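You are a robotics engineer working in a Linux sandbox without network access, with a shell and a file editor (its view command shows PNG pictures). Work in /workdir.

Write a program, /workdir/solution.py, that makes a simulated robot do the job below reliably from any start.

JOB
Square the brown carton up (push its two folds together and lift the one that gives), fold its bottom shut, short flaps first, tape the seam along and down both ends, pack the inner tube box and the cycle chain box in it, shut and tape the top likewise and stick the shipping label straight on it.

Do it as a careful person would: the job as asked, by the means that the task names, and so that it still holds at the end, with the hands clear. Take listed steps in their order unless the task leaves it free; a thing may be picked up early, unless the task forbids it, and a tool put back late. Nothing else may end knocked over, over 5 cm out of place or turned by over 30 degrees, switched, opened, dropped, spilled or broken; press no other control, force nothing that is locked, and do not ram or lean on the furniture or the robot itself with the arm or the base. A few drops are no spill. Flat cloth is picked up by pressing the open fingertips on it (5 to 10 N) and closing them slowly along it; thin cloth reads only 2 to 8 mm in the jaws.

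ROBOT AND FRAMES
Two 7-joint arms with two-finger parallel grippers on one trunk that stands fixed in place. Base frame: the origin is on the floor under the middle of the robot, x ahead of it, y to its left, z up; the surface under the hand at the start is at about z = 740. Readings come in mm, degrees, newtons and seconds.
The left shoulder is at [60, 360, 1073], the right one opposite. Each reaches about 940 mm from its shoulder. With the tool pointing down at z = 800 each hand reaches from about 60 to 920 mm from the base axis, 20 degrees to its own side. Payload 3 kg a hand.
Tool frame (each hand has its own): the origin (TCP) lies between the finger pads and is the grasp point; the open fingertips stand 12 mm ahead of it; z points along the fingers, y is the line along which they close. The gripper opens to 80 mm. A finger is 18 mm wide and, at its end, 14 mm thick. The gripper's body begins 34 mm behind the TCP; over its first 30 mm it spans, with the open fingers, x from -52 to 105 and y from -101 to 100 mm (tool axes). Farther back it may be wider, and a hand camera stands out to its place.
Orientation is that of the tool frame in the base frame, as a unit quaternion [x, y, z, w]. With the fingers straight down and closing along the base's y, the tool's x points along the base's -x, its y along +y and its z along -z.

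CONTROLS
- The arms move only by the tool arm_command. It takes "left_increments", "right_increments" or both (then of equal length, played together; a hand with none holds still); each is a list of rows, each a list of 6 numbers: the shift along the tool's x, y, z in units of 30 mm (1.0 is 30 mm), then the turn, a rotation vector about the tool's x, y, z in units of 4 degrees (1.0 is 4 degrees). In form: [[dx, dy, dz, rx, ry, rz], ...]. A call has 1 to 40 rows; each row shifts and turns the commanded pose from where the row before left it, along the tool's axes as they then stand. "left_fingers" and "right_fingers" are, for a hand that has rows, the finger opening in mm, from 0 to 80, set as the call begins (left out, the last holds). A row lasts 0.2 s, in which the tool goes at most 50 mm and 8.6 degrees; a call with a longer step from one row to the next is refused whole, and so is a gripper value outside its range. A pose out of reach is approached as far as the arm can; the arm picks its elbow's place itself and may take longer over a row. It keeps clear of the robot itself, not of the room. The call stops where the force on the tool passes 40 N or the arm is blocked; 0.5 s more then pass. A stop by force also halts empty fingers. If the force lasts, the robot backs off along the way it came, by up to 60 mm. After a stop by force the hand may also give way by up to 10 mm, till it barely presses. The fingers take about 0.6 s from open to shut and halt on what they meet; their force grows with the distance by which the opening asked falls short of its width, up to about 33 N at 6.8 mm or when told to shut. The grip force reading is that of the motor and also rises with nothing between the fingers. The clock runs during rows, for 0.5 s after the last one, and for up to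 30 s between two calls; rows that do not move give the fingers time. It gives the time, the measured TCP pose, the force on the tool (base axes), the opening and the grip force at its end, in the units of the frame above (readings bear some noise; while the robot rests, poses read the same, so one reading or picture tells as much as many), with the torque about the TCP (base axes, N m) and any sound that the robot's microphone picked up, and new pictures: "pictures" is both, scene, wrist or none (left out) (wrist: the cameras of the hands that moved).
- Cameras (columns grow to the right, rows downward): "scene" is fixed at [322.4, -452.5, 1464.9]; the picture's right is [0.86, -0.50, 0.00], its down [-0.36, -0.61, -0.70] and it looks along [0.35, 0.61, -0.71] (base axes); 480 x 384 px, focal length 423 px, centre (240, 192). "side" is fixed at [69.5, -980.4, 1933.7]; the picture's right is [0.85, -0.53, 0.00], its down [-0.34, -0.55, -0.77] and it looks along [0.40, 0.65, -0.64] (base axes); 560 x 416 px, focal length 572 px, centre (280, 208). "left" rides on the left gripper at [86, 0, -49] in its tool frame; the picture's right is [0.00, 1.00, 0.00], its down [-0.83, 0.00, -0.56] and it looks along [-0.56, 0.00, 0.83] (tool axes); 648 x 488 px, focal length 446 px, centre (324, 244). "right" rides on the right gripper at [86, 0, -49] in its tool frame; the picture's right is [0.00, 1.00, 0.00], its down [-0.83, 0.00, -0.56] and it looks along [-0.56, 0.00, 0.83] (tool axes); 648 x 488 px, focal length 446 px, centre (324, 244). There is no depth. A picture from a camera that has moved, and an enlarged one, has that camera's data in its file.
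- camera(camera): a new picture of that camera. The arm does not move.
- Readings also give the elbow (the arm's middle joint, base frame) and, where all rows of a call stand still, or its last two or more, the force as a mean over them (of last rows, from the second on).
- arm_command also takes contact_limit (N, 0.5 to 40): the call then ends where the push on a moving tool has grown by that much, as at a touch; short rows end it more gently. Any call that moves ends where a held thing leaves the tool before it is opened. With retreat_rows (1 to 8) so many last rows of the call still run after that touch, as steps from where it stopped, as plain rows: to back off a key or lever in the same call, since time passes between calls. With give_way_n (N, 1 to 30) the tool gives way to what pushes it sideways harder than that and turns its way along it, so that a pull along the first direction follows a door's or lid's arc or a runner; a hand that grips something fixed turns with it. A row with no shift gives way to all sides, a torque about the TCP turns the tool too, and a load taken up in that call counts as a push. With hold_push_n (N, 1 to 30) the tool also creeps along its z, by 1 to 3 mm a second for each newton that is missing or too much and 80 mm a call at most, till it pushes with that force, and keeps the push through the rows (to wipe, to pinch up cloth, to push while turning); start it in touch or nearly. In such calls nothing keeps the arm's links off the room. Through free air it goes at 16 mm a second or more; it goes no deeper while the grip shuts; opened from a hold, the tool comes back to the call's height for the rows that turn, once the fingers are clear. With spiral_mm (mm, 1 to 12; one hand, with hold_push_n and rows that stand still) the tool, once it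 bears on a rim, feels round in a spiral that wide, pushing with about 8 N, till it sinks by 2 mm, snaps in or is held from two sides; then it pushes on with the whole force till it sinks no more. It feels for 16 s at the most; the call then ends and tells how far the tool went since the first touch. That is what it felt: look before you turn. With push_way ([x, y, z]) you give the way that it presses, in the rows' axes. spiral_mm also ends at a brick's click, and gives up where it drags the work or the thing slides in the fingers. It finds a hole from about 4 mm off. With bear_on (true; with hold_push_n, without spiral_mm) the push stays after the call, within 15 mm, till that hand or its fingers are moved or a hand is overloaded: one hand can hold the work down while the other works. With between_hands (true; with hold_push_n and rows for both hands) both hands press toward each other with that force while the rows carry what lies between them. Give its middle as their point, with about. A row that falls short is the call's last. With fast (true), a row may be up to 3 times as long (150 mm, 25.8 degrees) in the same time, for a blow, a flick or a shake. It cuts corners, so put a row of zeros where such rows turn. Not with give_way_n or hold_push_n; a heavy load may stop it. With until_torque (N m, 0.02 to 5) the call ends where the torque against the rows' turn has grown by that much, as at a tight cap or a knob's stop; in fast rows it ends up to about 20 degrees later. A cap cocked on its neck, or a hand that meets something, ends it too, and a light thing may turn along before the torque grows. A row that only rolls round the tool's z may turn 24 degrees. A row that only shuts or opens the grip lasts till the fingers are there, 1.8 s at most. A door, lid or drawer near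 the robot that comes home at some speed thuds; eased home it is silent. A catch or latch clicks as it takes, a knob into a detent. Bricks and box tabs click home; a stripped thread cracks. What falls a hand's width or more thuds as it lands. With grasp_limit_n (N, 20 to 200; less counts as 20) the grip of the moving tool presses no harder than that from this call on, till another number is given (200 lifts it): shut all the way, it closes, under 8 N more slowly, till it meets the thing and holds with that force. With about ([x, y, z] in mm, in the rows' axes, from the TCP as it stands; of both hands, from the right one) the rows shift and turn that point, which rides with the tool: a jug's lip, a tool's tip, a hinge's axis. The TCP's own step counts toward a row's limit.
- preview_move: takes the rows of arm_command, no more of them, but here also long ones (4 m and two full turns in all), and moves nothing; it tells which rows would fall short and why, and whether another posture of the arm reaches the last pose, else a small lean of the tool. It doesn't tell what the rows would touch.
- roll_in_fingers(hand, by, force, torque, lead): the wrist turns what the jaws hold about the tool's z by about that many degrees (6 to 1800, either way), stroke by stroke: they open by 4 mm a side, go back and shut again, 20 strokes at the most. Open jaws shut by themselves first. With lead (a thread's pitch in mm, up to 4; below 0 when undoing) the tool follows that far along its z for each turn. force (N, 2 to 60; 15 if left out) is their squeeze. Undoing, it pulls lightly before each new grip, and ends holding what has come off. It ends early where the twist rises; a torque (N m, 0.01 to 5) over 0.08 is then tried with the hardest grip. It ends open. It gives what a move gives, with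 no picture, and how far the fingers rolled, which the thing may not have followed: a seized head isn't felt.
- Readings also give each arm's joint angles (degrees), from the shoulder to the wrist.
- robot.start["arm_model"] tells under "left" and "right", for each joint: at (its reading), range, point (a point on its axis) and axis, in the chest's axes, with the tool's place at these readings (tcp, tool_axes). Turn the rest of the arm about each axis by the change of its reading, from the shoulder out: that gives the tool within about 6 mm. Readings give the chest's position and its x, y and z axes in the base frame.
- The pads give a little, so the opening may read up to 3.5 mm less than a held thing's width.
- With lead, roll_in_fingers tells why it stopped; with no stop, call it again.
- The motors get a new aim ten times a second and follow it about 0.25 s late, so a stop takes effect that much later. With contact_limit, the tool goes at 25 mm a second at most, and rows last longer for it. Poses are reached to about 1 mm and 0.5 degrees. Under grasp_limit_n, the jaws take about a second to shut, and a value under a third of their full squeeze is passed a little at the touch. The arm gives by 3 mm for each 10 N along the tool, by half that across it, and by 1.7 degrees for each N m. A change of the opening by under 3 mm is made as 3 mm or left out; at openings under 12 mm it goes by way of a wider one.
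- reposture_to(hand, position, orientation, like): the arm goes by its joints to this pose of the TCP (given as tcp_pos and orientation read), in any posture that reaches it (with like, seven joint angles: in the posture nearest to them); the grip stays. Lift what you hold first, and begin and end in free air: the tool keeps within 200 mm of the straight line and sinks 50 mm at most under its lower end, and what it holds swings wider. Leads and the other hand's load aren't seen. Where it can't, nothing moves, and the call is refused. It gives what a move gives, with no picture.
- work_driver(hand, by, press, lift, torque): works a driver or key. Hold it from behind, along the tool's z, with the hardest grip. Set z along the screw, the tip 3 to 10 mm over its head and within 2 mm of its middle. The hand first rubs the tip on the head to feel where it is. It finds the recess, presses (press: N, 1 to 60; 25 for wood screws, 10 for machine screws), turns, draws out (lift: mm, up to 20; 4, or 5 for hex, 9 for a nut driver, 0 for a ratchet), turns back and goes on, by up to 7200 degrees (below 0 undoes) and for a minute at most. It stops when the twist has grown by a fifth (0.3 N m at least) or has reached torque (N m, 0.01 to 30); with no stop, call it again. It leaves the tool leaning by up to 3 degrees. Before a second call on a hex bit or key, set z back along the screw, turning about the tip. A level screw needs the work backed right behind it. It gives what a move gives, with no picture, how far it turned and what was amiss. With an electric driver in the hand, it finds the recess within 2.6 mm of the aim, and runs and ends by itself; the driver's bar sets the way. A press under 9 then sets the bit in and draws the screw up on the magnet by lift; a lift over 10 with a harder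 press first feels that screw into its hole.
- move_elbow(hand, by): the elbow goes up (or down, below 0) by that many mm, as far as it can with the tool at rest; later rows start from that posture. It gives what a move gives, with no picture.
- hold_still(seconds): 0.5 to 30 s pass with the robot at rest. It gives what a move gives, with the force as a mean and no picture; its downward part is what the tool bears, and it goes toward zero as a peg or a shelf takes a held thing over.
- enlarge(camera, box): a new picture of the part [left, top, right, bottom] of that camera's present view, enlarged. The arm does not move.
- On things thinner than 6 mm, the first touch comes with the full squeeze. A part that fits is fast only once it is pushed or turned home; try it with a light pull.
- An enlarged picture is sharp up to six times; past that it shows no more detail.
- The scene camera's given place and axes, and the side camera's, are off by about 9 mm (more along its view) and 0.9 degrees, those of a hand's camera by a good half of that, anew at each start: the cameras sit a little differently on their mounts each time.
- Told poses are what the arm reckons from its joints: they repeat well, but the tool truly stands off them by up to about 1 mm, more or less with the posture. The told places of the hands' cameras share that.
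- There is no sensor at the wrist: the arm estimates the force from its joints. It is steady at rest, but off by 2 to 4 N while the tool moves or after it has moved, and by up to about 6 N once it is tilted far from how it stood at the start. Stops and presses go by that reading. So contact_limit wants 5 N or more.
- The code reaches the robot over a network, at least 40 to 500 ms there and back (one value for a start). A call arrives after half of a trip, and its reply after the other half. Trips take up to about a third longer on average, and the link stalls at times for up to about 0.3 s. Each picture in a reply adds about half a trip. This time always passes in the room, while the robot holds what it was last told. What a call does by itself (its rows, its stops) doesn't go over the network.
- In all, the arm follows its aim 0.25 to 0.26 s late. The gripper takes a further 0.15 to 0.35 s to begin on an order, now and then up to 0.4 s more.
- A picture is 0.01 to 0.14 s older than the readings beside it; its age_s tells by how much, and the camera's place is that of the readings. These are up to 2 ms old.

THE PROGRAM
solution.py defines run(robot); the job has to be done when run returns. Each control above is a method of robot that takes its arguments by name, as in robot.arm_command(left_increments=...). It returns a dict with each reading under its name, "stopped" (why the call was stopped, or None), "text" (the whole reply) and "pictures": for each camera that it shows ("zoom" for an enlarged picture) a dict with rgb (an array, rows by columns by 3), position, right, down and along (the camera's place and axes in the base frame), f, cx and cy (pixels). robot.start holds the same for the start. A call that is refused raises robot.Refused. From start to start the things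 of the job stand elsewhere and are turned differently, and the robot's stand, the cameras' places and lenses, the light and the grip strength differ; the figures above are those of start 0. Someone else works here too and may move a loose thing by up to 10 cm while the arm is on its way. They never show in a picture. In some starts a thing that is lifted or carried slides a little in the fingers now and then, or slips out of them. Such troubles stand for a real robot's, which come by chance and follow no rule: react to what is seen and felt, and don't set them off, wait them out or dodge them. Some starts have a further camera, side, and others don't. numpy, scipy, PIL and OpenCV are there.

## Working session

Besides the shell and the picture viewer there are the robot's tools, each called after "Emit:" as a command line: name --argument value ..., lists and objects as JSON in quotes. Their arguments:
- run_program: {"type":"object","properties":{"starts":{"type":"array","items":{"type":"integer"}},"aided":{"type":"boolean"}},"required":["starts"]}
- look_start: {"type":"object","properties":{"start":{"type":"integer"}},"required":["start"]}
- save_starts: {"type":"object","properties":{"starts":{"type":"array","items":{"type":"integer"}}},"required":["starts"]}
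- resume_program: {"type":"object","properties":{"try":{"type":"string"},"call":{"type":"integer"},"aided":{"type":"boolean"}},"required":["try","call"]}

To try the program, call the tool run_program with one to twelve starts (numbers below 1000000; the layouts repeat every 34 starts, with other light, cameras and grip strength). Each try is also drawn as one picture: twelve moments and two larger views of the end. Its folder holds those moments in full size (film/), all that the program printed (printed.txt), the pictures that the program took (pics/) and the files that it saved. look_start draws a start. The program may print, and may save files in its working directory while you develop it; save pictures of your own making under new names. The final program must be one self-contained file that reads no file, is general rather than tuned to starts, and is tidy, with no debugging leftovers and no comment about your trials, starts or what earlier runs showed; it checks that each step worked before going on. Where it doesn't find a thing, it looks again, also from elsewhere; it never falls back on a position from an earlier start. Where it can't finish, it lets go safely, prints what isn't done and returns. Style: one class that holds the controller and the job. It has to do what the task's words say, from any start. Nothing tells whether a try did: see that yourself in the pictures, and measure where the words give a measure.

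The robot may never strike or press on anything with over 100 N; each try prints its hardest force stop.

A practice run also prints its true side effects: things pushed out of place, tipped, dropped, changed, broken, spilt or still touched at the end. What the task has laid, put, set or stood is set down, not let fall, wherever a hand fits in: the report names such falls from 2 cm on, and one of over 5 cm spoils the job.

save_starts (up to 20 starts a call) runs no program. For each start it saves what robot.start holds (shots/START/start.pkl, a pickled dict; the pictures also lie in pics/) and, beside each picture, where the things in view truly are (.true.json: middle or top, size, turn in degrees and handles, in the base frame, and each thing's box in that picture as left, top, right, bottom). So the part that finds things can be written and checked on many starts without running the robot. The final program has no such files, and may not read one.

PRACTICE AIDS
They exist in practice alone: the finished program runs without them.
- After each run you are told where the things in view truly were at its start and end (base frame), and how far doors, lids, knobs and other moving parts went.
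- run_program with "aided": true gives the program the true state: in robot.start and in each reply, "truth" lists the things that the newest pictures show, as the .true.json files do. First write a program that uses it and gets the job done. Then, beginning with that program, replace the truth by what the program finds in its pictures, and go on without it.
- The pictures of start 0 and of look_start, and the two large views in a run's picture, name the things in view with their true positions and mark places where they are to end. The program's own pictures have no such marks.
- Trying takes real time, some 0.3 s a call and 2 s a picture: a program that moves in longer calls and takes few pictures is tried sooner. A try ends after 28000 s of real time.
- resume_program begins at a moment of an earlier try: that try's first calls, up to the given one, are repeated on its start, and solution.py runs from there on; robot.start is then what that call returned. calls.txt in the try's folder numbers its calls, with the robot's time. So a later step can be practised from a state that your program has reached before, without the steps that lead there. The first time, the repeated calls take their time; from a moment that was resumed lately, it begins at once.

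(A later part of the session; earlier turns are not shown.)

```bash
cd /workdir && cat src/2_arm.py
```

```text
class CartonPacker:
    """The controller of both arms and the job."""

    def __init__(self, robot):
        self.robot = robot
        self.reading = robot.start
        self.arms = {hand: self.arm_model(robot.start, hand) for hand in HANDS}
        self.aim = {hand: self.tool(hand) for hand in HANDS}
        self.asked = dict.fromkeys(HANDS, 80.0)          # the openings last asked for
        self.load = dict.fromkeys(HANDS, NO_BALLS)
        self.busy = set()                                # hands that have to stay where they are
        self.mounts = dict.fromkeys(HANDS, np.eye(4))    # how each camera sits off its told place
        self.table_colour = {}
        self.room = {"table": np.array([[0, 0, 1, TABLE]])}
        self.edge = None                                 # the table's front edge, as a plane
        self.bench = None                                # the middle of the place to work at
        self.at = {}                                     # the things' poses
        self.things = {}                                 # their convex solids
        self.doubted = np.eye(4)
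        self.attitude, self.under, self.shear, self.flaps = "on its side", 0, 2.0, np.zeros(4)
        self.to_pack = list(GOODS)
        self.taped = self.labelled = False
        self.tries = 0                                   # at the present step
        self.gun_place = None                            # where the gun is to go back to
        self.sounds = []
        self.random = np.random.RandomState(0)

    # ------------------------------------------------------------------ readings and moves

    def tool(self, hand):
        pose = shift(self.reading[hand + "_tcp_pos"])
        pose[:3, :3] = Rotation.from_quat(self.reading[hand + "_orientation"]).as_matrix()
        return pose

    def joints(self, hand):
        return np.array(self.reading[hand + "_joint angles"], float)

    def force(self, hand):
        return np.array(self.reading[hand + "_contact_force"], float)

    def opening(self, hand):
        return self.reading[hand + "_opening"]

    def note(self, reply):
        self.reading = reply
        for line in reply["text"].splitlines():
            if line.startswith("heard"):
                self.sounds += line.split(":", 1)[1].replace(",", " ").split()
        if reply["stopped"]:
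            self.aim = {hand: self.tool(hand) for hand in HANDS}
        return reply["stopped"]

    def move(self, step=30.0, turn=6.0, fingers=None, rest=0, touch=None, squeeze=None, grip=None, **ways):
        """Run through way points, `step` mm and `turn` degrees a row at the most.

        With `touch` the move may end at a push of that force. With `squeeze` both hands press
        toward each other. `grip` is the fingers' force from now on."""
        fingers = fingers or {}
        self.asked.update(fingers)
        hands = [hand for hand in HANDS if hand in ways or hand in fingers]
        way = dense(side_by_side(ways, {hand: self.aim[hand] for hand in hands}), step, turn)
        way = np.concatenate([way] + [way[-1:]] * rest)
        for first in range(0, len(way) - 1, 40):
            part = way[first:first + 41]
            order = {hand + "_fingers": float(width) for hand, width in fingers.items()}
            if touch:
                order["contact_limit"] = float(touch)
            if grip:
                order["grasp_limit_n"] = float(grip)
            if squeeze:
                order.update(hold_push_n=float(squeeze), between_hands=True)
            for i, hand in enumerate(hands):
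                rows = inverse(part[:-1, i]) @ part[1:, i]
                turns = Rotation.from_matrix(rows[:, :3, :3]).as_rotvec(degrees=True)
                order[hand + "_increments"] = np.hstack([rows[:, :3, 3] / 30, turns / 4]).tolist()
                self.aim[hand] = part[-1, i]
            stopped = self.note(self.robot.arm_command(**order))
            if stopped and touch and "as was asked" in stopped:
                return
            if stopped or "out of reach" in self.reading["text"]:
                self.aim.update({hand: self.tool(hand) for hand in hands})
                raise RuntimeError("a move fell short: %s" % (stopped or "out of reach"))

    def holds(self, hand):
        return self.asked[hand] == 0 and self.opening(hand) > 1.2

    def push(self, hand, force, way, before):
        """Nudge a hand along `way` till it pushes with `force` more than `before`; gives the shift."""
        start = self.aim[hand]
        for _ in range(5):
            missing = force - (before - self.force(hand)) @ way
            if abs(missing) < 1.5 + force / 10:
                break
            self.move(step=4, **{hand: [shift(way * np.clip(missing / 2.2, -4, 4)) @ self.aim[hand]]})
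        if (before - self.force(hand)) @ way < force / 3:
            raise RuntimeError("the %s hand feels nothing to push on" % hand)
        return self.aim[hand] @ inverse(start)

    def play(self, script):
        """Run a script. A step with "push" ends at that force, and the hand's later steps are
        shifted to suit. A step with "holds" has to leave something in that hand."""
        offsets = dict.fromkeys(HANDS, np.eye(4))
        try:
            for step in script:
                step = {key: [offsets[key] @ pose for pose in value] if key in HANDS else value
                        for key, value in step.items()}
                force, holder = step.pop("push", None), step.pop("holds", None)
                hand = "left" if "left" in step else "right"
                start, before = self.aim[hand], self.force(hand)
                self.move(**step)
                if force:
                    way = unit((self.aim[hand] - start)[:3, 3])
                    offsets[hand] = self.push(hand, force, way, before) @ offsets[hand]
                if holder and not self.holds(holder):
                    raise RuntimeError("the %s hand is empty" % holder)
        except RuntimeError:
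            self.back_off([hand for hand in HANDS if any(hand in step for step in script)])
            raise

    def back_off(self, hands):
        """After a mishap, set down what the hands hold (but for the gun) and draw them clear."""
        moves = []
        for hand in hands:
            if not self.holds(hand):
                self.load[hand] = NO_BALLS
            elif self.load[hand] is not GUN_BALLS:
                moves += [(hand, -200 * Z, {}), (hand, 0 * Z, {hand: min(self.opening(hand) + 14, 80)})]
        for hand in hands:
            back = 0 if self.load[hand] is GUN_BALLS else 45
            moves.append((hand, 15 * Z - back * self.tool(hand)[:3, 2], {hand: max(self.asked[hand], 12)} if back else {}))
        for hand, way, fingers in moves + [(hand, 90 * Z, {}) for hand in hands]:
            try:
                self.move(step=8, touch=None if way[2] >= 0 else 8, fingers=fingers, rest=3 * bool(fingers),
                          **{hand: [shift(way) @ self.tool(hand)]})
            except RuntimeError as trouble:
                print("While backing off, %s" % trouble)

    def wait(self, seconds):
        self.note(self.robot.hold_still(seconds=seconds))

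    # ------------------------------------------------------------------ the arms' model

    @staticmethod
    def arm_model(start, hand):
        told, chest = start["arm_model"][hand], np.array(start["chest position"])
        axes = unit(np.array(told["axis"], float))
        low, high = np.array(told["range"], float).T
        tool = shift(told["tcp"] + chest)
        tool[:3, :3] = Rotation.from_matrix(np.array(told["tool_axes"]).T).as_matrix()
        seeds = low + (high - low) * (0.1 + 0.8 * np.random.RandomState(1).rand(64, 7))
        seeds = seeds * vec(0.6, 0.5, 0.6, 0, 1, 0.5, 1) + vec(0, 10, 0, 120, 0, 25, 0)
        return dict(at=np.array(told["at"]), low=low, high=high, points=told["point"] + chest,
                    axes=axes, cross=np.array([np.cross(np.eye(3), a) for a in axes]),
                    tool=tool, seeds=seeds)

    def forward(self, hand, q):
        """Tool poses, joint points and joint axes for rows of joint angles."""
        arm = self.arms[hand]
        angle = np.radians(q - arm["at"])[..., None, None]
        turns = np.eye(3) + np.sin(angle) * arm["cross"] + (1 - np.cos(angle)) * (arm["cross"] @ arm["cross"])
        points, axes = np.empty((2, len(q), 7, 3))
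        points[:, 0], axes[:, 0], turn = arm["points"][0], arm["axes"][0], turns[:, 0]
        for j in range(1, 7):
            points[:, j] = points[:, j - 1] + turn @ (arm["points"][j] - arm["points"][j - 1])
            axes[:, j] = turn @ arm["axes"][j]
            turn = turn @ turns[:, j]
        tool = np.tile(np.eye(4), (len(q), 1, 1))
        tool[:, :3, :3] = turn @ arm["tool"][:3, :3]
        tool[:, :3, 3] = points[:, 6] + turn @ (arm["tool"][:3, 3] - arm["points"][6])
        return tool, points, axes

    def solve(self, hand, target, q, rounds):
        """Least joint moves toward `target`, as the controller makes them, and what is left."""
        arm = self.arms[hand]
        for i in range(rounds + 1):
            tool, points, axes = self.forward(hand, q)
            off = target[..., :3, :3] @ np.swapaxes(tool[:, :3, :3], 1, 2)
            turn = (off - np.swapaxes(off, 1, 2))[:, [2, 0, 1], [1, 2, 0]] / 2
            turn = unit(turn) * np.arctan2(norm(turn), (np.einsum("nii->n", off) - 1) / 2)[:, None]
            miss = np.hstack([(target[..., :3, 3] - tool[:, :3, 3]) / 300, turn])
            if i == rounds:
                return q, norm(miss) * 300
            jacobian = np.concatenate([np.cross(axes, tool[:, None, :3, 3] - points) / 300, axes], 2)
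            change = (jacobian @ np.linalg.solve(
                np.swapaxes(jacobian, 1, 2) @ jacobian + 1e-3 * np.eye(6), miss[..., None]))[..., 0]
            change /= np.maximum(1, 2 * np.abs(change).max(1))[:, None]
            q = np.clip(q + np.degrees(change), arm["low"], arm["high"])

    def hand_balls(self, hand):
        return np.vstack([HAND_BALLS, self.load[hand]])

    def balls(self, hand, q):
        """Centres and radii of balls that fill the arm (first) and the hand with its load."""
        tool, points, axes = self.forward(hand, q)
        shoulder, upper, elbow, wrist = (points[:, j] for j in (1, 2, 3, 5))
        fore = wrist - axes[:, 4] * np.sum((wrist - elbow) * axes[:, 4], 1)[:, None]
        fork = 0.35 * fore + 0.65 * wrist
        arm = [shoulder, shoulder - 150 * Z, 0.55 * shoulder + 0.45 * upper, 0.2 * shoulder + 0.8 * upper,
               elbow + 50 * axes[:, 3], elbow - 50 * axes[:, 3], 0.72 * fore + 0.28 * wrist,
               0.5 * (fore + wrist), fork + 60 * axes[:, 5], fork - 60 * axes[:, 5],
               wrist + 72 * axes[:, 5], wrist - 72 * axes[:, 5], wrist]
        held = self.hand_balls(hand)
        return np.concatenate([np.stack(arm, 1), carried(tool, held[:, :3])], 1), np.r_[ARM_RADII, held[:, 3]]

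    @staticmethod
    def gap(centres, radii, solids):
        """How far balls keep from convex solids, over the last axis of balls."""
        gaps = np.full(centres.shape[:-2], 200.0)
        for planes in solids:
            outside = (centres @ planes[:, :3].T - planes[:, 3]).max(-1)
            gaps = np.minimum(gaps, (outside - radii).min(-1))
        return gaps

    @staticmethod
    def apart(one, two):
        """The gaps between all balls of one set and all of another."""
        squares = (np.sum(one[0] ** 2, -1)[..., None] + np.sum(two[0] ** 2, -1)[..., None, :]
                   - 2 * one[0] @ np.swapaxes(two[0], -1, -2))
        return np.sqrt(np.maximum(squares, 0)) - one[1][:, None] - two[1]

    def own_gap(self, centres, radii):
        """The gap of an arm to the room, and of its hand to its own links."""
        links = len(ARM_RADII)
        own = self.apart((centres[..., :8, :], radii[:8]), (centres[..., links + 3:, :], radii[links + 3:]))
        return np.minimum(self.gap(centres[..., 2:links, :], radii[2:links], self.room.values()),
                          own.min((-1, -2)) + 15)

    def solids(self, ignore=()):
        return ([planes for name, planes in self.room.items() if name not in ignore]
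                + [planes for name, solids in self.things.items() if name not in ignore for planes in solids])

    # ------------------------------------------------------------------ planning

    def postures(self, hand, ways, width, ignore, avoid):
        """For each way, the best few joint paths along it, as (score, path), the best first."""
        arm, held = self.arms[hand], self.hand_balls(hand)
        length = max(map(len, ways))
        ways = np.array([np.concatenate([w] + [w[-1:]] * (length - len(w))) for w in ways])
        tips = finger_balls(width)
        room = np.minimum(
            self.gap(carried(ways, held[:, :3]), held[:, 3], self.solids(ignore)),
            self.gap(carried(ways, tips[:, :3]), tips[:, 3], self.solids((*ignore, "table"))) + 5).min(1)
        seeds = np.vstack([self.joints(hand), arm["seeds"][:0 if hand in self.busy else max(15, 500 // len(ways))]])
        index = np.repeat(np.flatnonzero(room > -20), len(seeds))
        found = [[] for _ in ways]
        if not len(index):
            return found
        q, miss = self.solve(hand, ways[index, 0], np.tile(seeds, (len(index) // len(seeds), 1)), 24)
        index, q = index[miss < 1], q[miss < 1]
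        path, score = [], room[index] / 2
        for k in range(length):
            before = q
            q, miss = self.solve(hand, ways[index, k], q, 3)
            centres, radii = self.balls(hand, q)
            gap = np.minimum.reduce([self.own_gap(centres, radii), self.apart((centres, radii), avoid).min((1, 2)),
                                     self.gap(centres[:, WRIST], radii[WRIST], self.solids(ignore))])
            score = np.minimum.reduce([
                score, np.minimum(q - arm["low"], arm["high"] - q).min(1), q[:, 3] - 35, gap / 2,
                (45 - np.abs(q - before).max(1)) / 1.5, 30 - 10 * miss])
            path.append(q)
        path = np.stack(path, 1)
        twisted = np.maximum(0, np.abs(path[:, 0, [0, 2]]) - 85).sum(1)
        score = np.minimum(score, 20) - (norm(path[:, 0] - self.joints(hand)) / 100 + twisted / 15) * np.clip(
            score / 12, 0.1, 1)
        for i in np.argsort(-score):
            kept = found[index[i]]
            if len(kept) < 5 and all(np.abs(path[i, 0] - p[0]).max() > 12 for _, p in kept):
                kept.append((score[i], path[i]))
        return found

    def rate(self, scripts, ignore=(), avoid=None):
        """For each script a score (above 0: it can be played) and the hands' joint paths."""
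        lines = [timeline(script) for script in scripts]
        found = [{} for _ in lines]
        for hand in HANDS:
            users = [i for i, line in enumerate(lines) if hand in line]
            if not users:
                continue
            keep_off = avoid or (self.arms[OTHER[hand]]["points"][:1], vec(170))
            if OTHER[hand] in self.busy and OTHER[hand] not in lines[users[0]]:
                keep_off = self.standing(OTHER[hand])
            widths = [step["fingers"][hand] for step in scripts[users[0]] if hand in step.get("fingers", ())]
            ways = [lines[i][hand] for i in users]
            for i, paths in zip(users, self.postures(
                    hand, ways, max(widths, default=self.opening(hand)), ignore, keep_off)):
                found[i][hand] = [(score, path[:len(lines[i][hand])]) for score, path in paths]
        return [self.best_pair(paths) for paths in found]

    def best_pair(self, paths):
        best, links = (-99.0, None), len(ARM_RADII) + 3
        for choice in itertools.product(*paths.values()):
            score = min(s for s, _ in choice) + 0.02 * sum(s for s, _ in choice)
            chosen = {hand: path for hand, (_, path) in zip(paths, choice)}
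            if len(chosen) == 2 and score > max(best[0], -10):
                gaps = self.apart(*(self.balls(hand, path) for hand, path in chosen.items()))
                gaps[:, links:, links:] += 25
                score = min(score, gaps.min() / 2 + 0.05 * score)
            if score > best[0]:
                best = score, chosen
        return best

    def standing(self, hand):
        centres, radii = self.balls(hand, self.joints(hand)[None])
        return centres[0], radii

    def prepare(self, what, scripts, costs=0.0, ignore=()):
        """Choose among scripts, bring the hands to the start of the best and return its number."""
        for attempt in range(2):
            rated = self.rate(scripts, ignore)
            scores = np.array([score for score, _ in rated])
            order = [i for i in np.argsort(costs - scores + 1000 * (scores < 0)) if scores[i] > -2]
            for i in order[:4]:
                if self.bring(rated[i][1]):
                    return i
            if not order or attempt:
                raise RuntimeError("the arms find no way to " + what)
            for hand in sorted(set(HANDS) - self.busy):
                self.park(hand)

    def bring(self, paths):
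        """Bring hands to the first postures of their paths, and an idle arm out of their way."""
        for hand, path in paths.items():
            idle = OTHER[hand]
            if idle not in paths and idle not in self.busy:
                centres, radii = self.balls(hand, path)
                swept = centres.reshape(-1, 3), np.tile(radii, len(path))
                if self.apart(swept, self.standing(idle)).min() < 40:
                    self.park(idle, swept)
        waiting = {hand: path[0] for hand, path in paths.items()}
        for attempt in range(3):
            for hand in list(waiting) * 2:
                if hand in waiting and self.travel(hand, waiting[hand]):
                    del waiting[hand]
            if not waiting:
                return True
            blocker = OTHER[list(waiting)[attempt % len(waiting)]]
            if blocker not in self.busy and attempt < 2:
                self.park(blocker)
                if blocker in paths:
                    waiting[blocker] = paths[blocker][0]
        return False

    def park(self, hand, avoid=None):
        """Put a hand high up on its own side."""
        side = 1 if hand == "left" else -1
        spots = list(itertools.product((280, 420), (150, 300, 450, 600), (1120, 1270)))
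        rated = self.rate([[{hand: [lean(vec(x, side * y, z), -X, 0)]}] for x, y, z in spots], avoid=avoid)
        order = np.argsort([-score - (min(y, 450) + z - x) / 100 for (score, _), (x, y, z) in zip(rated, spots)])
        return any(rated[i][0] > 0 and self.travel(hand, rated[i][1][hand][0]) for i in order[:5])

    def route(self, hand, goal):
        """Postures to go through by straight joint moves, clear of everything; None if none."""
        arm, start = self.arms[hand], self.joints(hand)
        solids, other = self.solids(), self.standing(OTHER[hand])
        held = np.vstack([self.hand_balls(hand), finger_balls(self.opening(hand))])

        def gaps(q):
            centres, radii = self.balls(hand, q)
            ends = carried(self.forward(hand, q)[0], held[:, :3])
            return np.column_stack([
                self.own_gap(centres, radii), self.gap(centres[:, WRIST], radii[WRIST], solids),
                self.gap(ends, held[:, 3], solids), self.apart((centres, radii), other).min((1, 2))])

        at_start, at_goal = gaps(np.array([start, goal]))

        def clear(q):
            need = np.minimum(at_start + 0.3 * np.abs(q - start).max(1)[:, None],
                              at_goal + 0.3 * np.abs(q - goal).max(1)[:, None])
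            return (gaps(q) > np.minimum(need - 4, 25)).all(1)

        def free(a, b):
            return clear(np.linspace(a, b, int(np.abs(b - a).max() / 2.5) + 2)).all()

        if at_goal[3] < -3:
            return None
        if free(start, goal):
            return [start, goal]
        ends = np.array([start, goal])
        raised = [self.solve(hand, shift(up * Z) @ self.forward(hand, ends)[0], ends, 8)[0] for up in (70, 150, 260)]
        line = np.linspace(*raised[-1], 300)
        stops = np.vstack([*raised, line[::30], line + self.random.randn(300, 7) * self.random.uniform(5, 40, (300, 1))])
        stops = np.clip(stops, arm["low"] + 6, arm["high"] - 6)
        stops = np.vstack([ends, stops[clear(stops)]])
        lengths, checked = norm(stops[:, None] - stops) + 15, set()
        for _ in range(500):
            before, chain = dijkstra(lengths, indices=1, return_predecessors=True)[1], [0]
            while before[chain[-1]] >= 0:
                chain.append(before[chain[-1]])
            if chain[-1] != 1:
                break
            for i, j in zip(chain, chain[1:]):
                if (i, j) not in checked and not free(stops[i], stops[j]):
                    lengths[i, j] = lengths[j, i] = 0
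                    break
                checked.add((i, j))
            else:
                return list(stops[chain])
        return None

    def travel(self, hand, goal):
        """Go to a posture through free air; False if there is no way."""
        if np.abs(goal - self.joints(hand)).max() < 0.3:
            return True
        stops = self.route(hand, goal)
        if stops is None:
            return False
        legs = list(zip(stops, stops[1:]))
        while legs:
            a, b = legs.pop(0)
            tools = self.forward(hand, np.linspace(a, b, 9))[0]
            line = tools[:, :3, 3]
            if (norm(line - np.linspace(line[0], line[-1], 9)).max() > 90 or np.abs(b - a).max() > 100
                    or line[:, 2].min() < min(line[0, 2], line[-1, 2]) - 25):
                legs[:0] = [(a, (a + b) / 2), ((a + b) / 2, b)]
                continue
            try:
                stopped = self.note(self.robot.reposture_to(
                    hand=hand, position=line[-1].tolist(), like=b.tolist(),
                    orientation=Rotation.from_matrix(tools[-1, :3, :3]).as_quat().tolist()))
            except self.robot.Refused:
                return False
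            self.aim[hand] = self.tool(hand)
            if stopped:
                raise RuntimeError("a move through the air was stopped: " + stopped)
        return True
```

```bash
cd /workdir && cat src/3_eyes.py
```

```text
    # ------------------------------------------------------------------ pictures

    def snap(self, hand):
        """A new picture of a hand's camera, each pixel sorted by its kind of colour."""
        self.wait(0.5)
        picture = self.robot.camera(camera=hand)["pictures"][hand]
        rgb = cv2.GaussianBlur(picture["rgb"].astype(np.float32), (0, 0), 0.8) + 4
        tint = np.log(rgb[..., ::2] / rgb[..., 1:2])
        green = (tint < -0.09).all(-1) & (rgb[..., 1] > 40)
        if green.mean() > 0.15 or hand not in self.table_colour:
            self.table_colour[hand] = np.median(rgb[green], 0) if green.any() else vec(100, 122, 100)
        table = self.table_colour[hand].astype(np.float32)
        kinds = norm(tint[..., None, :] - np.log(table[::2] / table[1]) - TINTS).argmin(-1).astype(np.uint8)
        light = rgb[..., 1] / table[1]
        kinds[(light < 0.15) | ((kinds == KINDS.index("white")) & (light < 0.6))] = KINDS.index("dark")
        view = dict(hand=hand, kinds=kinds, light=light, tint=tint, f=picture["f"],
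                    centre=vec(picture["cx"], picture["cy"]) - 0.5,
                    camera=frame(picture["position"], picture["along"], picture["right"]))
        in_the_way = [self.standing(OTHER[hand])]
        for side in HANDS:
            fingers = finger_balls(self.opening(side) - 5)
            in_the_way.append((carried(self.tool(side), fingers[:, :3]), fingers[:, 3] + 5))
        centres, radii = map(np.concatenate, zip(*in_the_way))
        depths = carried(inverse(view["camera"]), centres)[:, 2]
        for at, depth, radius in zip(self.project(view, centres), depths, radii):
            if depth > radius and norm(at) < 3000:
                cv2.circle(kinds, tuple(map(int, at)), int(1.2 * view["f"] * radius / depth), HIDDEN, -1)
        kinds[:3] = kinds[-3:] = kinds[:, :3] = kinds[:, -3:] = HIDDEN
        return view

    def look(self, target, reach, count=2, slants=(0, -15)):
        """Pictures of a point from well apart, taken about `reach` away."""
        views, used, waiting, busy = [], [], [], self.busy
        for hand in [hand for hand in HANDS if hand not in busy] * 3:
            if len(used) == count:
                break
            if hand in waiting:
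                views += [self.snap(one) for one in waiting]
                waiting, self.busy = [], busy
            options = [(a, slant) for a in range(0, 360, 30) for slant in slants
                       if all(abs(wrap(a - b)) > 65 - 10 * len(used) for b in used)]
            scripts = [[{hand: [place(*target[:2], a, target[2]) @ spin(Y, slant) @ lean(
                vec(86 - reach * sind(31), 0, reach * cosd(31) - 49), -X, 0)]}] for a, slant in options]
            rated = self.rate(scripts)
            scores = np.array([score for score, _ in rated])
            for i in np.argsort(self.random.rand(len(scores)) - scores)[:3]:
                if scores[i] > 1 and self.bring(rated[i][1]):
                    used.append(options[i][0])
                    waiting.append(hand)
                    self.busy = busy | set(waiting)
                    break
        self.busy = busy
        if not used:
            raise RuntimeError("the arms find no way to look there")
        return views + [self.snap(hand) for hand in waiting]

    def project(self, view, points, mount=None):
        local = carried(inverse(view["camera"] @ (self.mounts[view["hand"]] if mount is None else mount)), points)
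        return view["f"] * local[..., :2] / np.maximum(local[..., 2:], 1) + view["centre"]

    @staticmethod
    def pixels(image, at):
        at = np.clip(at + 0.5, 0, vec(*image.shape[1::-1]) - 1).astype(np.int32)
        return image[at[..., 1], at[..., 0]]

    def silhouette(self, view, parts):
        shape = np.zeros_like(view["kinds"])
        for part in np.clip(self.project(view, parts), -3000, 3000):
            cv2.fillConvexPoly(shape, cv2.convexHull(np.round(16 * part).astype(np.int32)), 1, shift=4)
        return shape > 0

    def match(self, views, marks, poses):
        """How well the pictures show the marks' colours (1 at best) for a thing at each pose."""
        total = np.zeros(len(poses))
        for points, colours in marks:
            cloud = carried(poses, points)
            kinds = np.array([self.pixels(view["kinds"], self.project(view, cloud)) for view in views])
            seen = (kinds != HIDDEN).sum((0, 2))
            total += worth(colours, -0.4)[kinds].sum((0, 2)) / np.maximum(seen + 0.1 * len(points), 0.7 * len(points))
        return total / len(marks)

    def search(self, views, marks, near, radius, turn):
        """The pose on the table, within so far of `near`, at which the marks match best, and how well."""
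        def grid(poses, radius, step, turn, angle):
            moves = patch((-radius, -radius, 0), (radius, radius, 0), step)
            poses = np.array([pose @ spin(Z, a) for pose in poses for a in np.arange(-turn, turn + 1, angle)])
            poses = np.repeat(poses[None], len(moves), 0)
            poses[..., :3, 3] += moves[:, None]
            return poses.reshape(-1, 4, 4)

        def best(poses, marks, count):
            scores = np.concatenate([self.match(views, marks, poses[i:i + 2000]) for i in range(0, len(poses), 2000)])
            scores -= (norm((poses - near)[:, :3, 3]) + 60 * norm((poses - near)[:, :3, 0])) / 20000
            order = np.argsort(-scores)[:count]
            return poses[order], scores[order]

        poses, points = grid([near], radius, 14, turn, 12), np.vstack([points for points, _ in marks])
        poses = poses[(poses[:, :3, 3] @ self.edge[:3] > self.edge[3]) & (self.gap(carried(
            poses, corners(points.min(0), points.max(0))[::2]), 0, (self.room["left"], self.room["back"])) > -60)]
        if not len(poses):
            return near, -1.0
        few = [(points[::len(points) // 12 + 1], colours) for points, colours in marks]
        poses, scores = best(grid(best(best(poses, few, 1500)[0], marks, 6)[0], 8, 4, 6, 3), marks, 1)
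        return poses[0], scores[0]

    def edges(self, view, parts, colours, reach):
        """Points on the outline of parts (each between two corners) for which the picture has an edge
        within `reach` pixels, where it has it, and how many points of the outline are in sight."""
        flat, pairs = np.clip(self.project(view, parts), -3000, 3000), []
        for i, part in enumerate(flat.astype(np.float32)):
            hull = cv2.convexHull(part, returnPoints=False)[:, 0]
            for a, b in zip(hull, np.roll(hull, -1)):
                count = min(int(norm(part[a] - part[b]) / 7), 60)
                pairs += [(i * len(part) + a, i * len(part) + b, (k + 0.5) / count) for k in range(count)]
        shape = self.silhouette(view, parts)
        one, two, share = np.reshape(pairs, (-1, 3)).T
        one, two, flat, parts = one.astype(int), two.astype(int), flat.reshape(-1, 2), parts.reshape(-1, 3)
        at = self.project(view, parts[one] + share[:, None] * (parts[two] - parts[one]))
        outward = unit(flat[two] - flat[one]) @ np.array([[0, -1], [1, 0]])
        kinds = self.pixels(view["kinds"], at[:, None] + np.arange(-reach - 3.5, reach + 4)[:, None] * outward[:, None])
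        in_sight = (~self.pixels(shape, at + 2 * outward) & ~self.pixels(shape, at + 5 * outward)
                    & (kinds[:, reach:reach + 8] != HIDDEN).all(1))
        drop = sliding_window_view(worth(colours, -0.7)[kinds], 8, 1) @ np.repeat([1, -1], 4) / 8
        drop -= np.abs(np.arange(-reach, reach + 1)) / (12 * reach)
        found = in_sight & (drop.max(1) > 0.6)
        seen = at + (drop.argmax(1) - reach)[:, None] * outward
        return [v[found] for v in (one, two, share[:, None], outward, seen)], in_sight.sum()

    def fit(self, views, model, colours, pose, numbers=(), play=(), calibrate=False):
        """Lay the outline that `model` gives for some numbers on the pictures' edges.

        Gives the pose, the numbers (each may stray by about its `play`) and the share of the outline
        that lies on an edge. With `calibrate` the cameras' mounts are fitted too."""
        def unpack(x):
            mounts = dict(zip(HANDS, map(frame_of, x[-12:].reshape(2, 6)))) if calibrate else self.mounts
            return pose @ place(*x[:3], 0), numbers + x[4:4 + len(play)], mounts

        def misses(x):
            at, shape, mounts = unpack(x)
            points = carried(at, model(*shape)).reshape(-1, 3)
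            return np.concatenate([
                np.sum((self.project(view, points[one] + share * (points[two] - points[one]), mounts[view["hand"]])
                        - seen) * outward, 1) + x[3] for view, ((one, two, share, outward, seen), _) in zip(views, found)])

        spread = np.r_[30, 30, 10, 0.3, play, [2, 2, 2, 0.25, 0.25, 0.25] * 2 * calibrate]
        numbers, x = np.array(numbers, float), np.zeros(len(spread))
        for reach in (16, 12, 8, 5, 4, 3):
            at, shape, self.mounts = unpack(x)
            found = [self.edges(view, carried(at, model(*shape)), colours, reach) for view in views]
            miss, step = misses(x), np.zeros(len(x))
            slopes = np.column_stack([(misses(x + d) - miss) * 100 for d in np.diag(spread) / 100])
            for scale in (reach, reach / 2, reach / 3, reach / 3):
                weighted = slopes.T / (1 + ((miss + slopes @ step) / scale) ** 2)
                step = -np.linalg.solve(weighted @ slopes + np.eye(len(x)), weighted @ miss + x / spread)
            x = x + step * spread
        at, shape, self.mounts = unpack(x)
        return at, shape, np.sum(np.abs(misses(x)) < 2.5) / max(sum(count for _, count in found), 20)

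    # ------------------------------------------------------------------ finding things

    def survey(self):
        """Look all round from above, find the room and the things, and calibrate both cameras."""
        views = []
        for height in (1180, 1260, 1120):
            self.move(right=[shift(Z * (height - self.tool("right")[2, 3])) @ self.aim["right"]])
            arm, q = self.arms["right"], self.joints("right")
            recent = [self.snap("right") for q[6] in np.linspace(arm["high"][6] - 14, arm["low"][6] + 14, 6)
                      if self.travel("right", q)]
            views += recent
            if not self.find_room(views):
                continue
            self.bench = self.tool("right")[:3, 3] * vec(1, 1, 0) + TABLE * Z
            self.at["carton"] = shift(self.bench)
            if self.find_all(views) and self.find_carton(recent, [("on its side", 2)], 400, 96) > 0.2:
                recent += self.look(self.at["carton"][:3, 3], 490, 4)
                if self.fit(recent, self.carton, CARD, self.at["carton"], calibrate=True)[2] > 0.8:
                    self.find_room(views)
                    self.find_all(recent)
                    self.find_carton(recent, [("on its side", 2)], 14, 0)
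                    self.bench = self.at["carton"][:3, 3]
                    return
                self.park("left")
                self.bring(self.rate([[{"right": [lean(self.bench + 440 * Z, -X, 0)]}]])[0][1] or {})
        missing = [name for name in LOOKS if name not in self.at]
        raise RuntimeError("the survey does not find the " + ", ".join(missing or ["flat carton"]))

    def find_room(self, views):
        """The table's front edge, and walls along its left and far edges."""
        ground = patch((0, -900, TABLE), (1500, 900, TABLE), 4).reshape(376, -1, 3)
        kinds = np.array([self.pixels(view["kinds"], self.project(view, ground)) for view in views])
        green = (kinds == KINDS.index("table")).any(0).astype(np.uint8)
        _, blobs, sizes, _ = cv2.connectedComponentsWithStats(cv2.morphologyEx(green, cv2.MORPH_OPEN, np.ones((7, 7))))
        top = ground[np.isin(blobs, 1 + np.flatnonzero(sizes[1:, cv2.CC_STAT_AREA] > 1000))]
        if len(top) < 5000:
            return False
        yaws = np.arange(-70, 70, 0.25)
        depths = [np.ptp(np.percentile(top[::3] @ vec(cosd(a), sind(a), 0), (0.2, 99.8))) for a in yaws]
        ahead, left = spin(Z, yaws[np.argmin(depths)])[:3, :2].T
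        self.edge = np.r_[ahead, np.percentile(top @ ahead, 0.2) - 2]
        self.room["back"] = np.r_[-ahead, -np.percentile(top @ ahead, 99.8)][None]
        self.room["left"] = np.r_[-left, -np.percentile(top @ left, 99.8)][None]
        return True

    def find_all(self, views):
        near = frame(self.bench, Z, self.edge[:3])
        found = [self.find(name, views, near, 560) for name in LOOKS if name != "leaflet"]
        if self.find("leaflet", views, near @ shift(280 * X), 300, 36):
            sheet = block(self.at["leaflet"] @ spin(Y, 35), (-3, -215, 0), (300, 215, 325))
            self.room["leaflet"] = np.vstack([sheet[[1, 3, 4]], [[0, 0, 1, TABLE + 270]]])
        return all(found)

    def find(self, name, views, near, radius, turn=180):
        looks = LOOKS[name]
        pose, score = self.search(views, looks["marks"], near, radius, turn)
        if score > 0.45:
            fitted, _, share = self.fit(views, lambda: looks["outline"], looks["colours"], pose)
            self.mark(name, fitted if share > 0.45 else pose)
        return score > 0.45

    def mark(self, name, pose):
        self.at[name] = pose
        self.things[name] = [block(pose, low, high) for low, high in LOOKS[name]["boxes"]]

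    def see(self, name):
        """Find a thing anew, at first from close by and then over more and more of the table."""
        for reach, radius in ((340, 120), (480, 220), (560, 560)):
            if self.find(name, self.look(carried(self.at[name], 40 * Z), reach), self.at[name], radius):
                return self.at[name]
        if not self.find(name, self.look(self.bench, 560, 4, (-15,)), self.at[name], 560):
            raise RuntimeError("the %s is not found" % name)
        return self.at[name]

    def carton(self):
        return carton_parts(self.attitude, self.under, self.shear, *self.flaps)

    def expect(self, pose, **state):
        """Take note of how the carton rests."""
        vars(self).update(state)
        self.at["carton"] = pose
        points = self.carton().reshape(-1, 3)
        self.things["carton"] = [block(pose, points.min(0), points.max(0))]

    def find_carton(self, views, guesses, radius, turn):
        """Take the guess (attitude, shear) that explains the pictures best; gives how well it fits."""
        def cover(pose, numbers):
            parts = carried(pose, model(*numbers))
            return sum(worth(CARD, -1)[view["kinds"][self.silhouette(view, parts)]].sum() for view in views)

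        results = []
        for attitude, shear in guesses:
            model = functools.partial(carton_parts, attitude, self.under)
            numbers = np.r_[shear, self.flaps]
            play = np.r_[np.clip(shear / 15, 0.5, 5), np.full(4, 3.0 if attitude == "standing" else 0.5)]
            pose = self.search(views, [(scatter(model(*numbers), 30), CARD)], self.at["carton"], radius, turn)[0]
            pose, numbers, share = self.fit(views, model, CARD, pose, numbers, play)
            if attitude == "standing":
                for i in range(1, 5):
                    tries = np.tile(numbers, (9, 1))
                    tries[1:, i] = np.arange(-15, 91, 15)
                    numbers = max(tries, key=lambda t: cover(pose, t) - 12 * abs(t[i] - numbers[i]))
                pose, numbers, share = self.fit(views, model, CARD, pose, numbers, play)
            results.append((cover(pose, numbers), share, attitude, pose, numbers))
        _, share, attitude, pose, numbers = max(results, key=lambda result: result[0])
        if attitude in ("standing", "on its head") and abs(wrap(heading(pose) - 40)) > 90:
            pose, numbers = pose @ spin(Z, 180), numbers[[0, 2, 1, 4, 3]]
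        if numbers[0] < 15 and self.slot_light(views, pose @ spin(Z, 180)) < self.slot_light(views, pose):
            pose = pose @ spin(Z, 180)
        return self.expect(pose, attitude=attitude, shear=numbers[0], flaps=numbers[1:]) or share

    def slot_light(self, views, pose):
        """How bright it is where the flat carton's upper layer would have its slots."""
        along = np.r_[np.arange(-110, -50, 6), np.arange(56, 116, 6)]
        points = carried(pose, np.array([[(x, y, 11) for x in np.arange(-44, -26, 1.5)] for y in along]))
        darkest = []
        for view in views:
            at = self.project(view, points)
            seen = (self.pixels(view["kinds"], at) != HIDDEN).all(1)
            light = self.pixels(view["light"], at)[seen]
            darkest += list(light.min(1) / light.max(1))
        return np.mean(darkest or [1])

    def see_carton(self):
        """Look at the carton, first for the way it should rest now and then for any other."""
        expected = dict(pose=self.at["carton"], attitude=self.attitude, shear=self.shear, flaps=self.flaps)
        others = [(attitude, 90) for attitude in ATTITUDES if self.under or attitude != "on its head"]
        if not self.under:
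            others += [("on its side", shear) for shear in (2, 25, 45, 68)]
        for reach in (490, 540, 600):
            views = self.look(carried(self.at["carton"], self.carton().mean((0, 1))), reach)
            self.follow_others(views)
            for guesses, radius, turn, enough in (([(self.attitude, self.shear)], 112, 36, 0.75),
                                                  (others, reach / 2, 180, 0.65)):
                if self.find_carton(views, guesses, radius, turn) > enough:
                    return views
                self.expect(**expected)
        raise RuntimeError("the carton is not made out")

    def follow_others(self, views):
        """Look for things that the pictures show to have left their places."""
        for name in self.things.keys() - {"carton"}:
            if self.match(views, LOOKS[name]["marks"], self.at[name][None])[0] < -0.2:
                self.find(name, views, self.at[name], 126)

    def in_place(self, name, hands):
        """Whether a thing is still where it was seen, judged from where the hands hover."""
        pose = self.at[name]
        parts, colours = (self.carton(), CARD) if name == "carton" else (LOOKS[name]["outline"], LOOKS[name]["colours"])
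        found = [self.edges(self.snap(hand), carried(pose, parts), colours, 10) for hand in hands]
        on_edge, in_sight = np.sum([(len(points[0]), count) for points, count in found], 0)
        if on_edge > 0.55 * (in_sight - 10) or distance(pose, self.doubted) < 8:
            return True
        self.doubted = pose
        return False
```

```bash
cd /workdir && cat src/4_script.py
```

```text
    # ------------------------------------------------------------------ scripts
    # The flat carton's frame lies on the table at the fold that stays down, with x toward the
    # fold that gives. The standing carton's frame lies on the table under its middle, with y
    # along its seam; its rim frame is the same at the height of the short flaps' creases.

    def sliding(self, way, spots, slant):
        """Press fingers on spots along the flat carton's middle and take it along."""
        def hand_at(hand, pose, up):
            at = carried(pose, vec(spots[hand], 0, up + np.interp(spots[hand], [0, 150], [9, 12.4])))
            if len(spots) == 1:
                return frame(at + 12.6 * Z, -Z, -pose[:3, 1] * np.sign(pose[0, 1]))
            if not slant:
                return frame(at + 12.6 * Z, -Z, pose[:3, 0] * (spots[hand] - spots[OTHER[hand]]))
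            return shift(2 * Z) @ by_tip(lean(at, (at - self.arms[hand]["points"][0]) * vec(1, 1, 0), slant))

        def press(poses, up, **how):
            return dict(how, **{hand: [hand_at(hand, pose, up) for pose in poses] for hand in spots})

        return [press(way[:1], 110, fingers=dict.fromkeys(spots, 80 if len(spots) == 1 else 0)),
                press(way[:1], 14, step=20), press(way[:1], -6, step=4), press(way[1:], -6, step=10, turn=3),
                press(way[-1:], 110, step=15)]

    @staticmethod
    def squaring():
        """Push the folds together, lift the one that gives and bend the tube well past square."""
        def pair(angle):
            squeeze = np.interp(angle, [8, 20, 35, 50, 70], [11, 6, 2, 1, 3])
            open_by, tipped = min(angle, 98), max(0, angle - 98)
            fold = vec(FLAT - 150 * cosd(open_by) - 220 * cosd(tipped), 0, 14.5 + 220 * sind(tipped))
            pusher = spin(Y, -max(0, open_by - 80)) @ frame(np.zeros(3), -Z, -X)
            if angle <= 51:
                at = fold + X * (squeeze - 9.5)
            else:
                at = (fold + X * (70 * cosd(open_by) + squeeze) + Z * (70 * (sind(open_by) - sind(51)) + 45)
                      - carried(pusher, vec(-52, 0, -45)))
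            up = Z * np.interp(angle, [50, 70], [0, 3])
            lifter = vec(FLAT + 9.5 + 2 * sind(open_by) - squeeze, 0, 14.5 + 146 * sind(open_by))
            return shift(at + up) @ pusher, frame(lifter + up, -Z, X)

        def both(angles, **how):
            return dict(zip(HANDS, zip(*map(pair, angles))), step=8, **how)

        left, right = pair(0)
        last_left, last_right = pair(85)
        return [
            dict(left=[shift(vec(-21, 0, h)) @ left for h in (110, 25)], fingers=dict(left=40, right=40),
                 right=[shift(vec(21, 0, h)) @ right for h in (110, 25)], step=15),
            dict(left=[shift(-21 * X) @ left, left], right=[shift(21 * X) @ right, right], step=5),
            both([3, 6, 9, 12, 16, 20]),
            both(range(25, 140, 5), rest=25),
            both(range(130, 80, -5)),
            dict(left=[shift(vec(-40, 0, 20)) @ last_left, shift(vec(-60, 0, 220)) @ last_left], step=15,
                 right=[shift(50 * X) @ last_right, shift(vec(50, 0, 130)) @ last_right])]

    @staticmethod
    def swing(start, end, pivot, outline, lift):
        """Poses of a carton on its way from one rest to another, its outline `lift` over the table."""
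        poses = [shift(lift * Z) @ start]
        for part in np.linspace(0, 1, 10)[1:]:
            pose = between(start @ shift(pivot), end @ shift(pivot), part) @ shift(-pivot)
            poses.append(shift(Z * (TABLE + lift - carried(pose, outline)[:, 2].min())) @ pose)
        return poses

    def standing_up(self, hand, lying, standing, grasp, outline):
        """Pinch a long flap of the carton, swing it upright and set it down."""
        way = self.swing(lying, standing, grasp[:3, 3], outline, 60)
        back = grasp @ shift(-60 * Z)
        return [
            {hand: [lying @ back], "fingers": {hand: 60}},
            {hand: [lying @ grasp], "step": 10},
            {"fingers": {hand: 0}, "rest": 5, "holds": hand},
            {hand: [pose @ grasp for pose in way] + [shift(30 * Z) @ standing @ grasp], "step": 20, "turn": 4},
            {hand: [shift(-4 * Z) @ standing @ grasp], "step": 5, "touch": 8},
            {"fingers": {hand: 40}, "rest": 4},
            {hand: [standing @ back], "step": 15}]

    @staticmethod
    def short_flaps():
        """Push both short flaps in with spread fingers and hold them bent past flat."""
        def both(*points, **how):
            return dict(how, **{hand: [by_tip(lean(vec(0, side * (112 - inward), up), -side * Y, 62))
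                                       for inward, up in points] for hand, side in zip(HANDS, (1, -1))})

        return [both((-35, 115), fingers=dict(left=60, right=60)), both((-35, 50), step=15),
                both((-8, 50), (4, 50), (16, 48), (25, 40), (25, 0), (24, -12), step=6, rest=40),
                both((24, 30), (0, 60), (-35, 120), step=15)]

    @staticmethod
    def long_flaps(folder, first, angles=(0, 0)):
        """One hand rolls each long flap over by its end; the other keeps down what is folded."""
        helper, end = OTHER[folder], Y if folder == "left" else -Y
        one, two = (int(angle) for angle in angles[::int(first[0])])

        def pinch(side, angle, back=0):
            flap = Z * cosd(angle) - side * sind(angle)
            at = side * 77 + end * 97 + flap * 61 + Z * (4 - min(2, angle / 5))
            return frame(at, -end * sind(70) - flap * cosd(70), flap) @ shift(-back * Z)

        def holding(up, away=0):
            return frame(-first * 47 - end * away + Z * (4 + up), -Z, -first)

        def pressing(angle, up=0, away=0):
            at = -end * (88 + away) + first * (77 - 45 * sind(angle)) + Z * (45 * cosd(angle) + 6 + up)
            return by_tip(lean(at, end, 60))

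        def straddling(up, aside=0, away=0):
            return by_tip(lean(end * (88 + away) - first * aside + Z * (4 + up), -end, 55))

        def roll(side, start, stop):
            return [pinch(side, a) for a in np.linspace(start, stop, abs(stop - start) // 4 + 1)]

        return [
            {helper: [holding(130), holding(60)], folder: [pinch(first, one, 55)], "step": 20,
             "fingers": {helper: 80, folder: 40}},
            {helper: [holding(-3)], folder: [pinch(first, one)], "step": 8},
            {"fingers": {folder: 0}, "rest": 4, "holds": folder},
            {folder: roll(first, one, 40), "step": 6},
            {helper: [holding(120), holding(150, 100)], "step": 20},
            {folder: roll(first, 40, 68), "step": 6},
            {helper: [pressing(68, 90, 20), pressing(68, 25)], "fingers": {helper: 0}},
            {helper: [pressing(68, 4)], "step": 6},
            {"fingers": {folder: 10}, "rest": 3},
            {folder: [pinch(first, 68, 50)], "step": 12},
            {helper: [pressing(80), pressing(90), pressing(90, -6)], "step": 10},
            {folder: [pinch(-first, two, 55), pinch(-first, two, 40)], "fingers": {folder: 40}},
            {folder: [pinch(-first, two)], "step": 8},
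            {"fingers": {folder: 0}, "rest": 4, "holds": folder},
            {folder: roll(-first, two, 68), "step": 6, "rest": 20},
            {folder: roll(-first, 68, 40), "step": 6},
            {"fingers": {folder: 20}, "rest": 3},
            {folder: [pinch(-first, 40, 55)], "step": 12},
            {folder: [straddling(100, 10, 40), straddling(70, 10)], "fingers": {folder: 70}},
            {folder: [straddling(45, 10), straddling(25, 5), straddling(8), straddling(-3)], "step": 6},
            {helper: [pressing(90, 110, 30)], "step": 20, "rest": 30},
            {folder: [straddling(50), straddling(110, 0, 30)], "step": 10}]

    @staticmethod
    def squeezing(way, grips, outward, width):
        """Take the carton between both hands, carry it through the poses `way` and let go.

        `grips` tells each hand's pose where it touches and `outward` the left hand's way off
        the carton, both in the carton's frame."""
        def both(poses, out, up=0, **how):
            return dict(how, **{hand: [shift(up * Z) @ pose @ shift(side * out * outward) @ grips[hand]
                                       for pose in poses] for hand, side in zip(HANDS, (1, -1))})

        clear = 18 + 14 * (abs(outward[1]) > 0.1)
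        return [both(way[:1], clear, 100, fingers=dict(left=width, right=width)), both(way[:1], clear, step=15),
                both(way[:1], 0, step=4), both(way[:1], 0, rest=6, squeeze=SQUEEZE),
                both(way[1:-1], 0, step=12, turn=4, squeeze=SQUEEZE), both(way[-1:], 0, step=4, squeeze=SQUEEZE),
                both(way[-1:], clear + 6, step=5, fingers=dict.fromkeys(HANDS, width + 8)),
                both(way[-1:], clear + 6, 100, step=15)]

    def turning(self, start, end, rim, corner, slant):
        """Take two opposite corners of the carton between the fingers and put it down turned."""
        outward = unit(corner)
        at = corner * vec(76, 111, 0) - outward * 9.5
        grips = {hand: frame(side * at + (rim - 4) * Z, -Z, side * outward) for hand, side in zip(HANDS, (1, -1))}
        grips["left"] = shift(-slant / 3 * Z) @ grips["left"] @ spin(X, -slant)
        way = [shift(12 * Z) @ between(start, end, part) for part in np.linspace(0, 1, 7)]
        return self.squeezing([start, *way, end], grips, unit(at), 36)

    def laying_down(self, start, spot, roll):
        """Lift the upturned carton by its long walls and lay it on an end wall, around `spot`."""
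        end = spot @ shift(vec(0, 85, 111)) @ spin(X, 90)
        middle = vec(0, 8, 120)
        grips = {hand: spin(X, roll, middle) @ lean(middle + side * 91.5 * X, -side * X, 80)
                 for hand, side in zip(HANDS, (1, -1))}
        way = self.swing(start, end, middle, corners((-77, -112, 0), (77, 112, 169)), 15)
        return spot @ shift(-35.5 * Y), self.squeezing([start, *way, end], grips, X, 50)

    @staticmethod
    def gun_at(along, up, tilt):
        """The gun with its roller's centre there over the seam and its handle tilted back."""
        return shift(vec(0, along, up)) @ spin(X, tilt) @ frame(np.zeros(3), -X, -Z) @ shift(-ROLLER)

    def taping(self, hold_at, slant, tilt=20):
        """Roll tape up the first end, along the seam and down the other, in the top's frame."""
        def gun(*points, **how):
            return dict(how, right=[self.gun_at(*point) @ GUN_GRASP for point in points])

        def holder(*heights, **how):
            return dict(how, left=[lean(vec(0, hold_at, h), Y, -slant) @ shift(-12.6 * Z) for h in heights])

        def steadier(*heights, **how):
            return dict(how, left=[lean(vec(55 + max(0, h - 20), hold_at / 4, h), -X, 30) @ shift(-12 * Z) for h in heights])

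        return [
            dict(holder(130, 65, fingers=dict(left=70)), **gun((-165, 90, tilt))),
            holder(-8, step=6, push=20),
            gun((-150, -42, tilt), step=15),
            gun((-120, -42, tilt), step=4, push=8),
            gun((-120, -8, tilt), step=4),
            gun((-127, 0, tilt), (-125, 22, tilt), (-104, 24, 10), step=6),
            gun((-104, 10, 10), step=4, push=10),
            gun((-70, 10, 10), step=5),
            dict(left=holder(90)["left"] + steadier(190)["left"], step=25),
            gun((-20, 10, -10), (40, 10, -30), (100, 10, -45), step=7),
            steadier(20, step=20),
            steadier(-6, step=5, push=24),
            gun((108, 20, -47), (135, 18, -47), (135, -10, -47), step=6),
            gun((119, -10, -47), step=4, push=8),
            gun((119, -45, -47), step=4),
            gun((118, -45, -35), step=4, turn=2),
            dict(gun((150, -45, -35), (150, 90, -35), step=12), **steadier(20, 130))]

    @staticmethod
    def packing(hand, grasp, release, width):
        """Take a box by its long sides, carry it over the flaps and let it go as low as the hand gets."""
        over = [shift(Z * (release[2, 3] + 105 - pose[2, 3])) @ pose for pose in (grasp, release)]
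        return [
            {hand: [shift(110 * Z) @ grasp], "fingers": {hand: width + 18}},
            {hand: [grasp], "step": 10},
            {"fingers": {hand: 0}, "rest": 7, "grip": 20, "holds": hand},
            {hand: over, "step": 20, "holds": hand},
            {hand: [release], "step": 10, "holds": hand},
            {"fingers": {hand: width + 10}, "rest": 4, "grip": 200},
            {hand: over[1:], "step": 20}]

    @staticmethod
    def peeling(hand, grip):
        """Pinch the end of the label that stands out of the feeder and draw it off, in its frame."""
        def go(*moves, **how):
            return dict(how, **{hand: [lean(vec(0, -55 - back, 78 + up), Y, 53) @ grip for back, up in moves]})

        return [go((30, 70), fingers={hand: 44}), go((30, 0), step=10), go((0, 0), step=5),
                dict(fingers={hand: 0}, rest=6), go((45, 6), (70, 40), step=6), go((70, 190), step=12)]

    @staticmethod
    def labelling(hand, grip):
        """Lay the hanging label down from its free end and draw the fingers off it, in its frame to be."""
        def go(*points, **how):
            return dict(how, **{hand: [lean(vec(0, 57 - back, 75 + up), Y, angle) @ grip for back, up, angle in points]})

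        arc = [(108 * cosd(a) - (48 - a) / 20, 108 * sind(a), np.interp(a, [12, 30], [46, 53]))
               for a in (48, 42, 36, 30, 24, 19, 14.5)]
        return [go((72, 170, 53), step=12, turn=3), go((72, 90, 53), step=10), go(*arc, step=4),
                dict(fingers={hand: 16}, rest=5), go((125, 28, 46), step=4), go((160, 42, 46), step=6),
                go((170, 120, 46), step=15)]

    @staticmethod
    def pressing_label(hand, way, slant):
        """Press the label down with spread fingers, stretch by stretch, in its frame."""
        def at(along, up):
            return lean(vec(0, along, 75 + up), way, slant) @ shift(-(12.6 + slant / 6) * Z)

        script = [{hand: [at(46, 110)], "fingers": {hand: 30}}]
        for along in (46, 23, 0, -23, -46):
            script += [{hand: [at(along, 14)], "step": 15}, {hand: [at(along, -5)], "step": 5, "push": 11},
                       {hand: [at(along, 14)], "step": 10}]
        return script + [{hand: [at(-46, 110)], "step": 20}]
```

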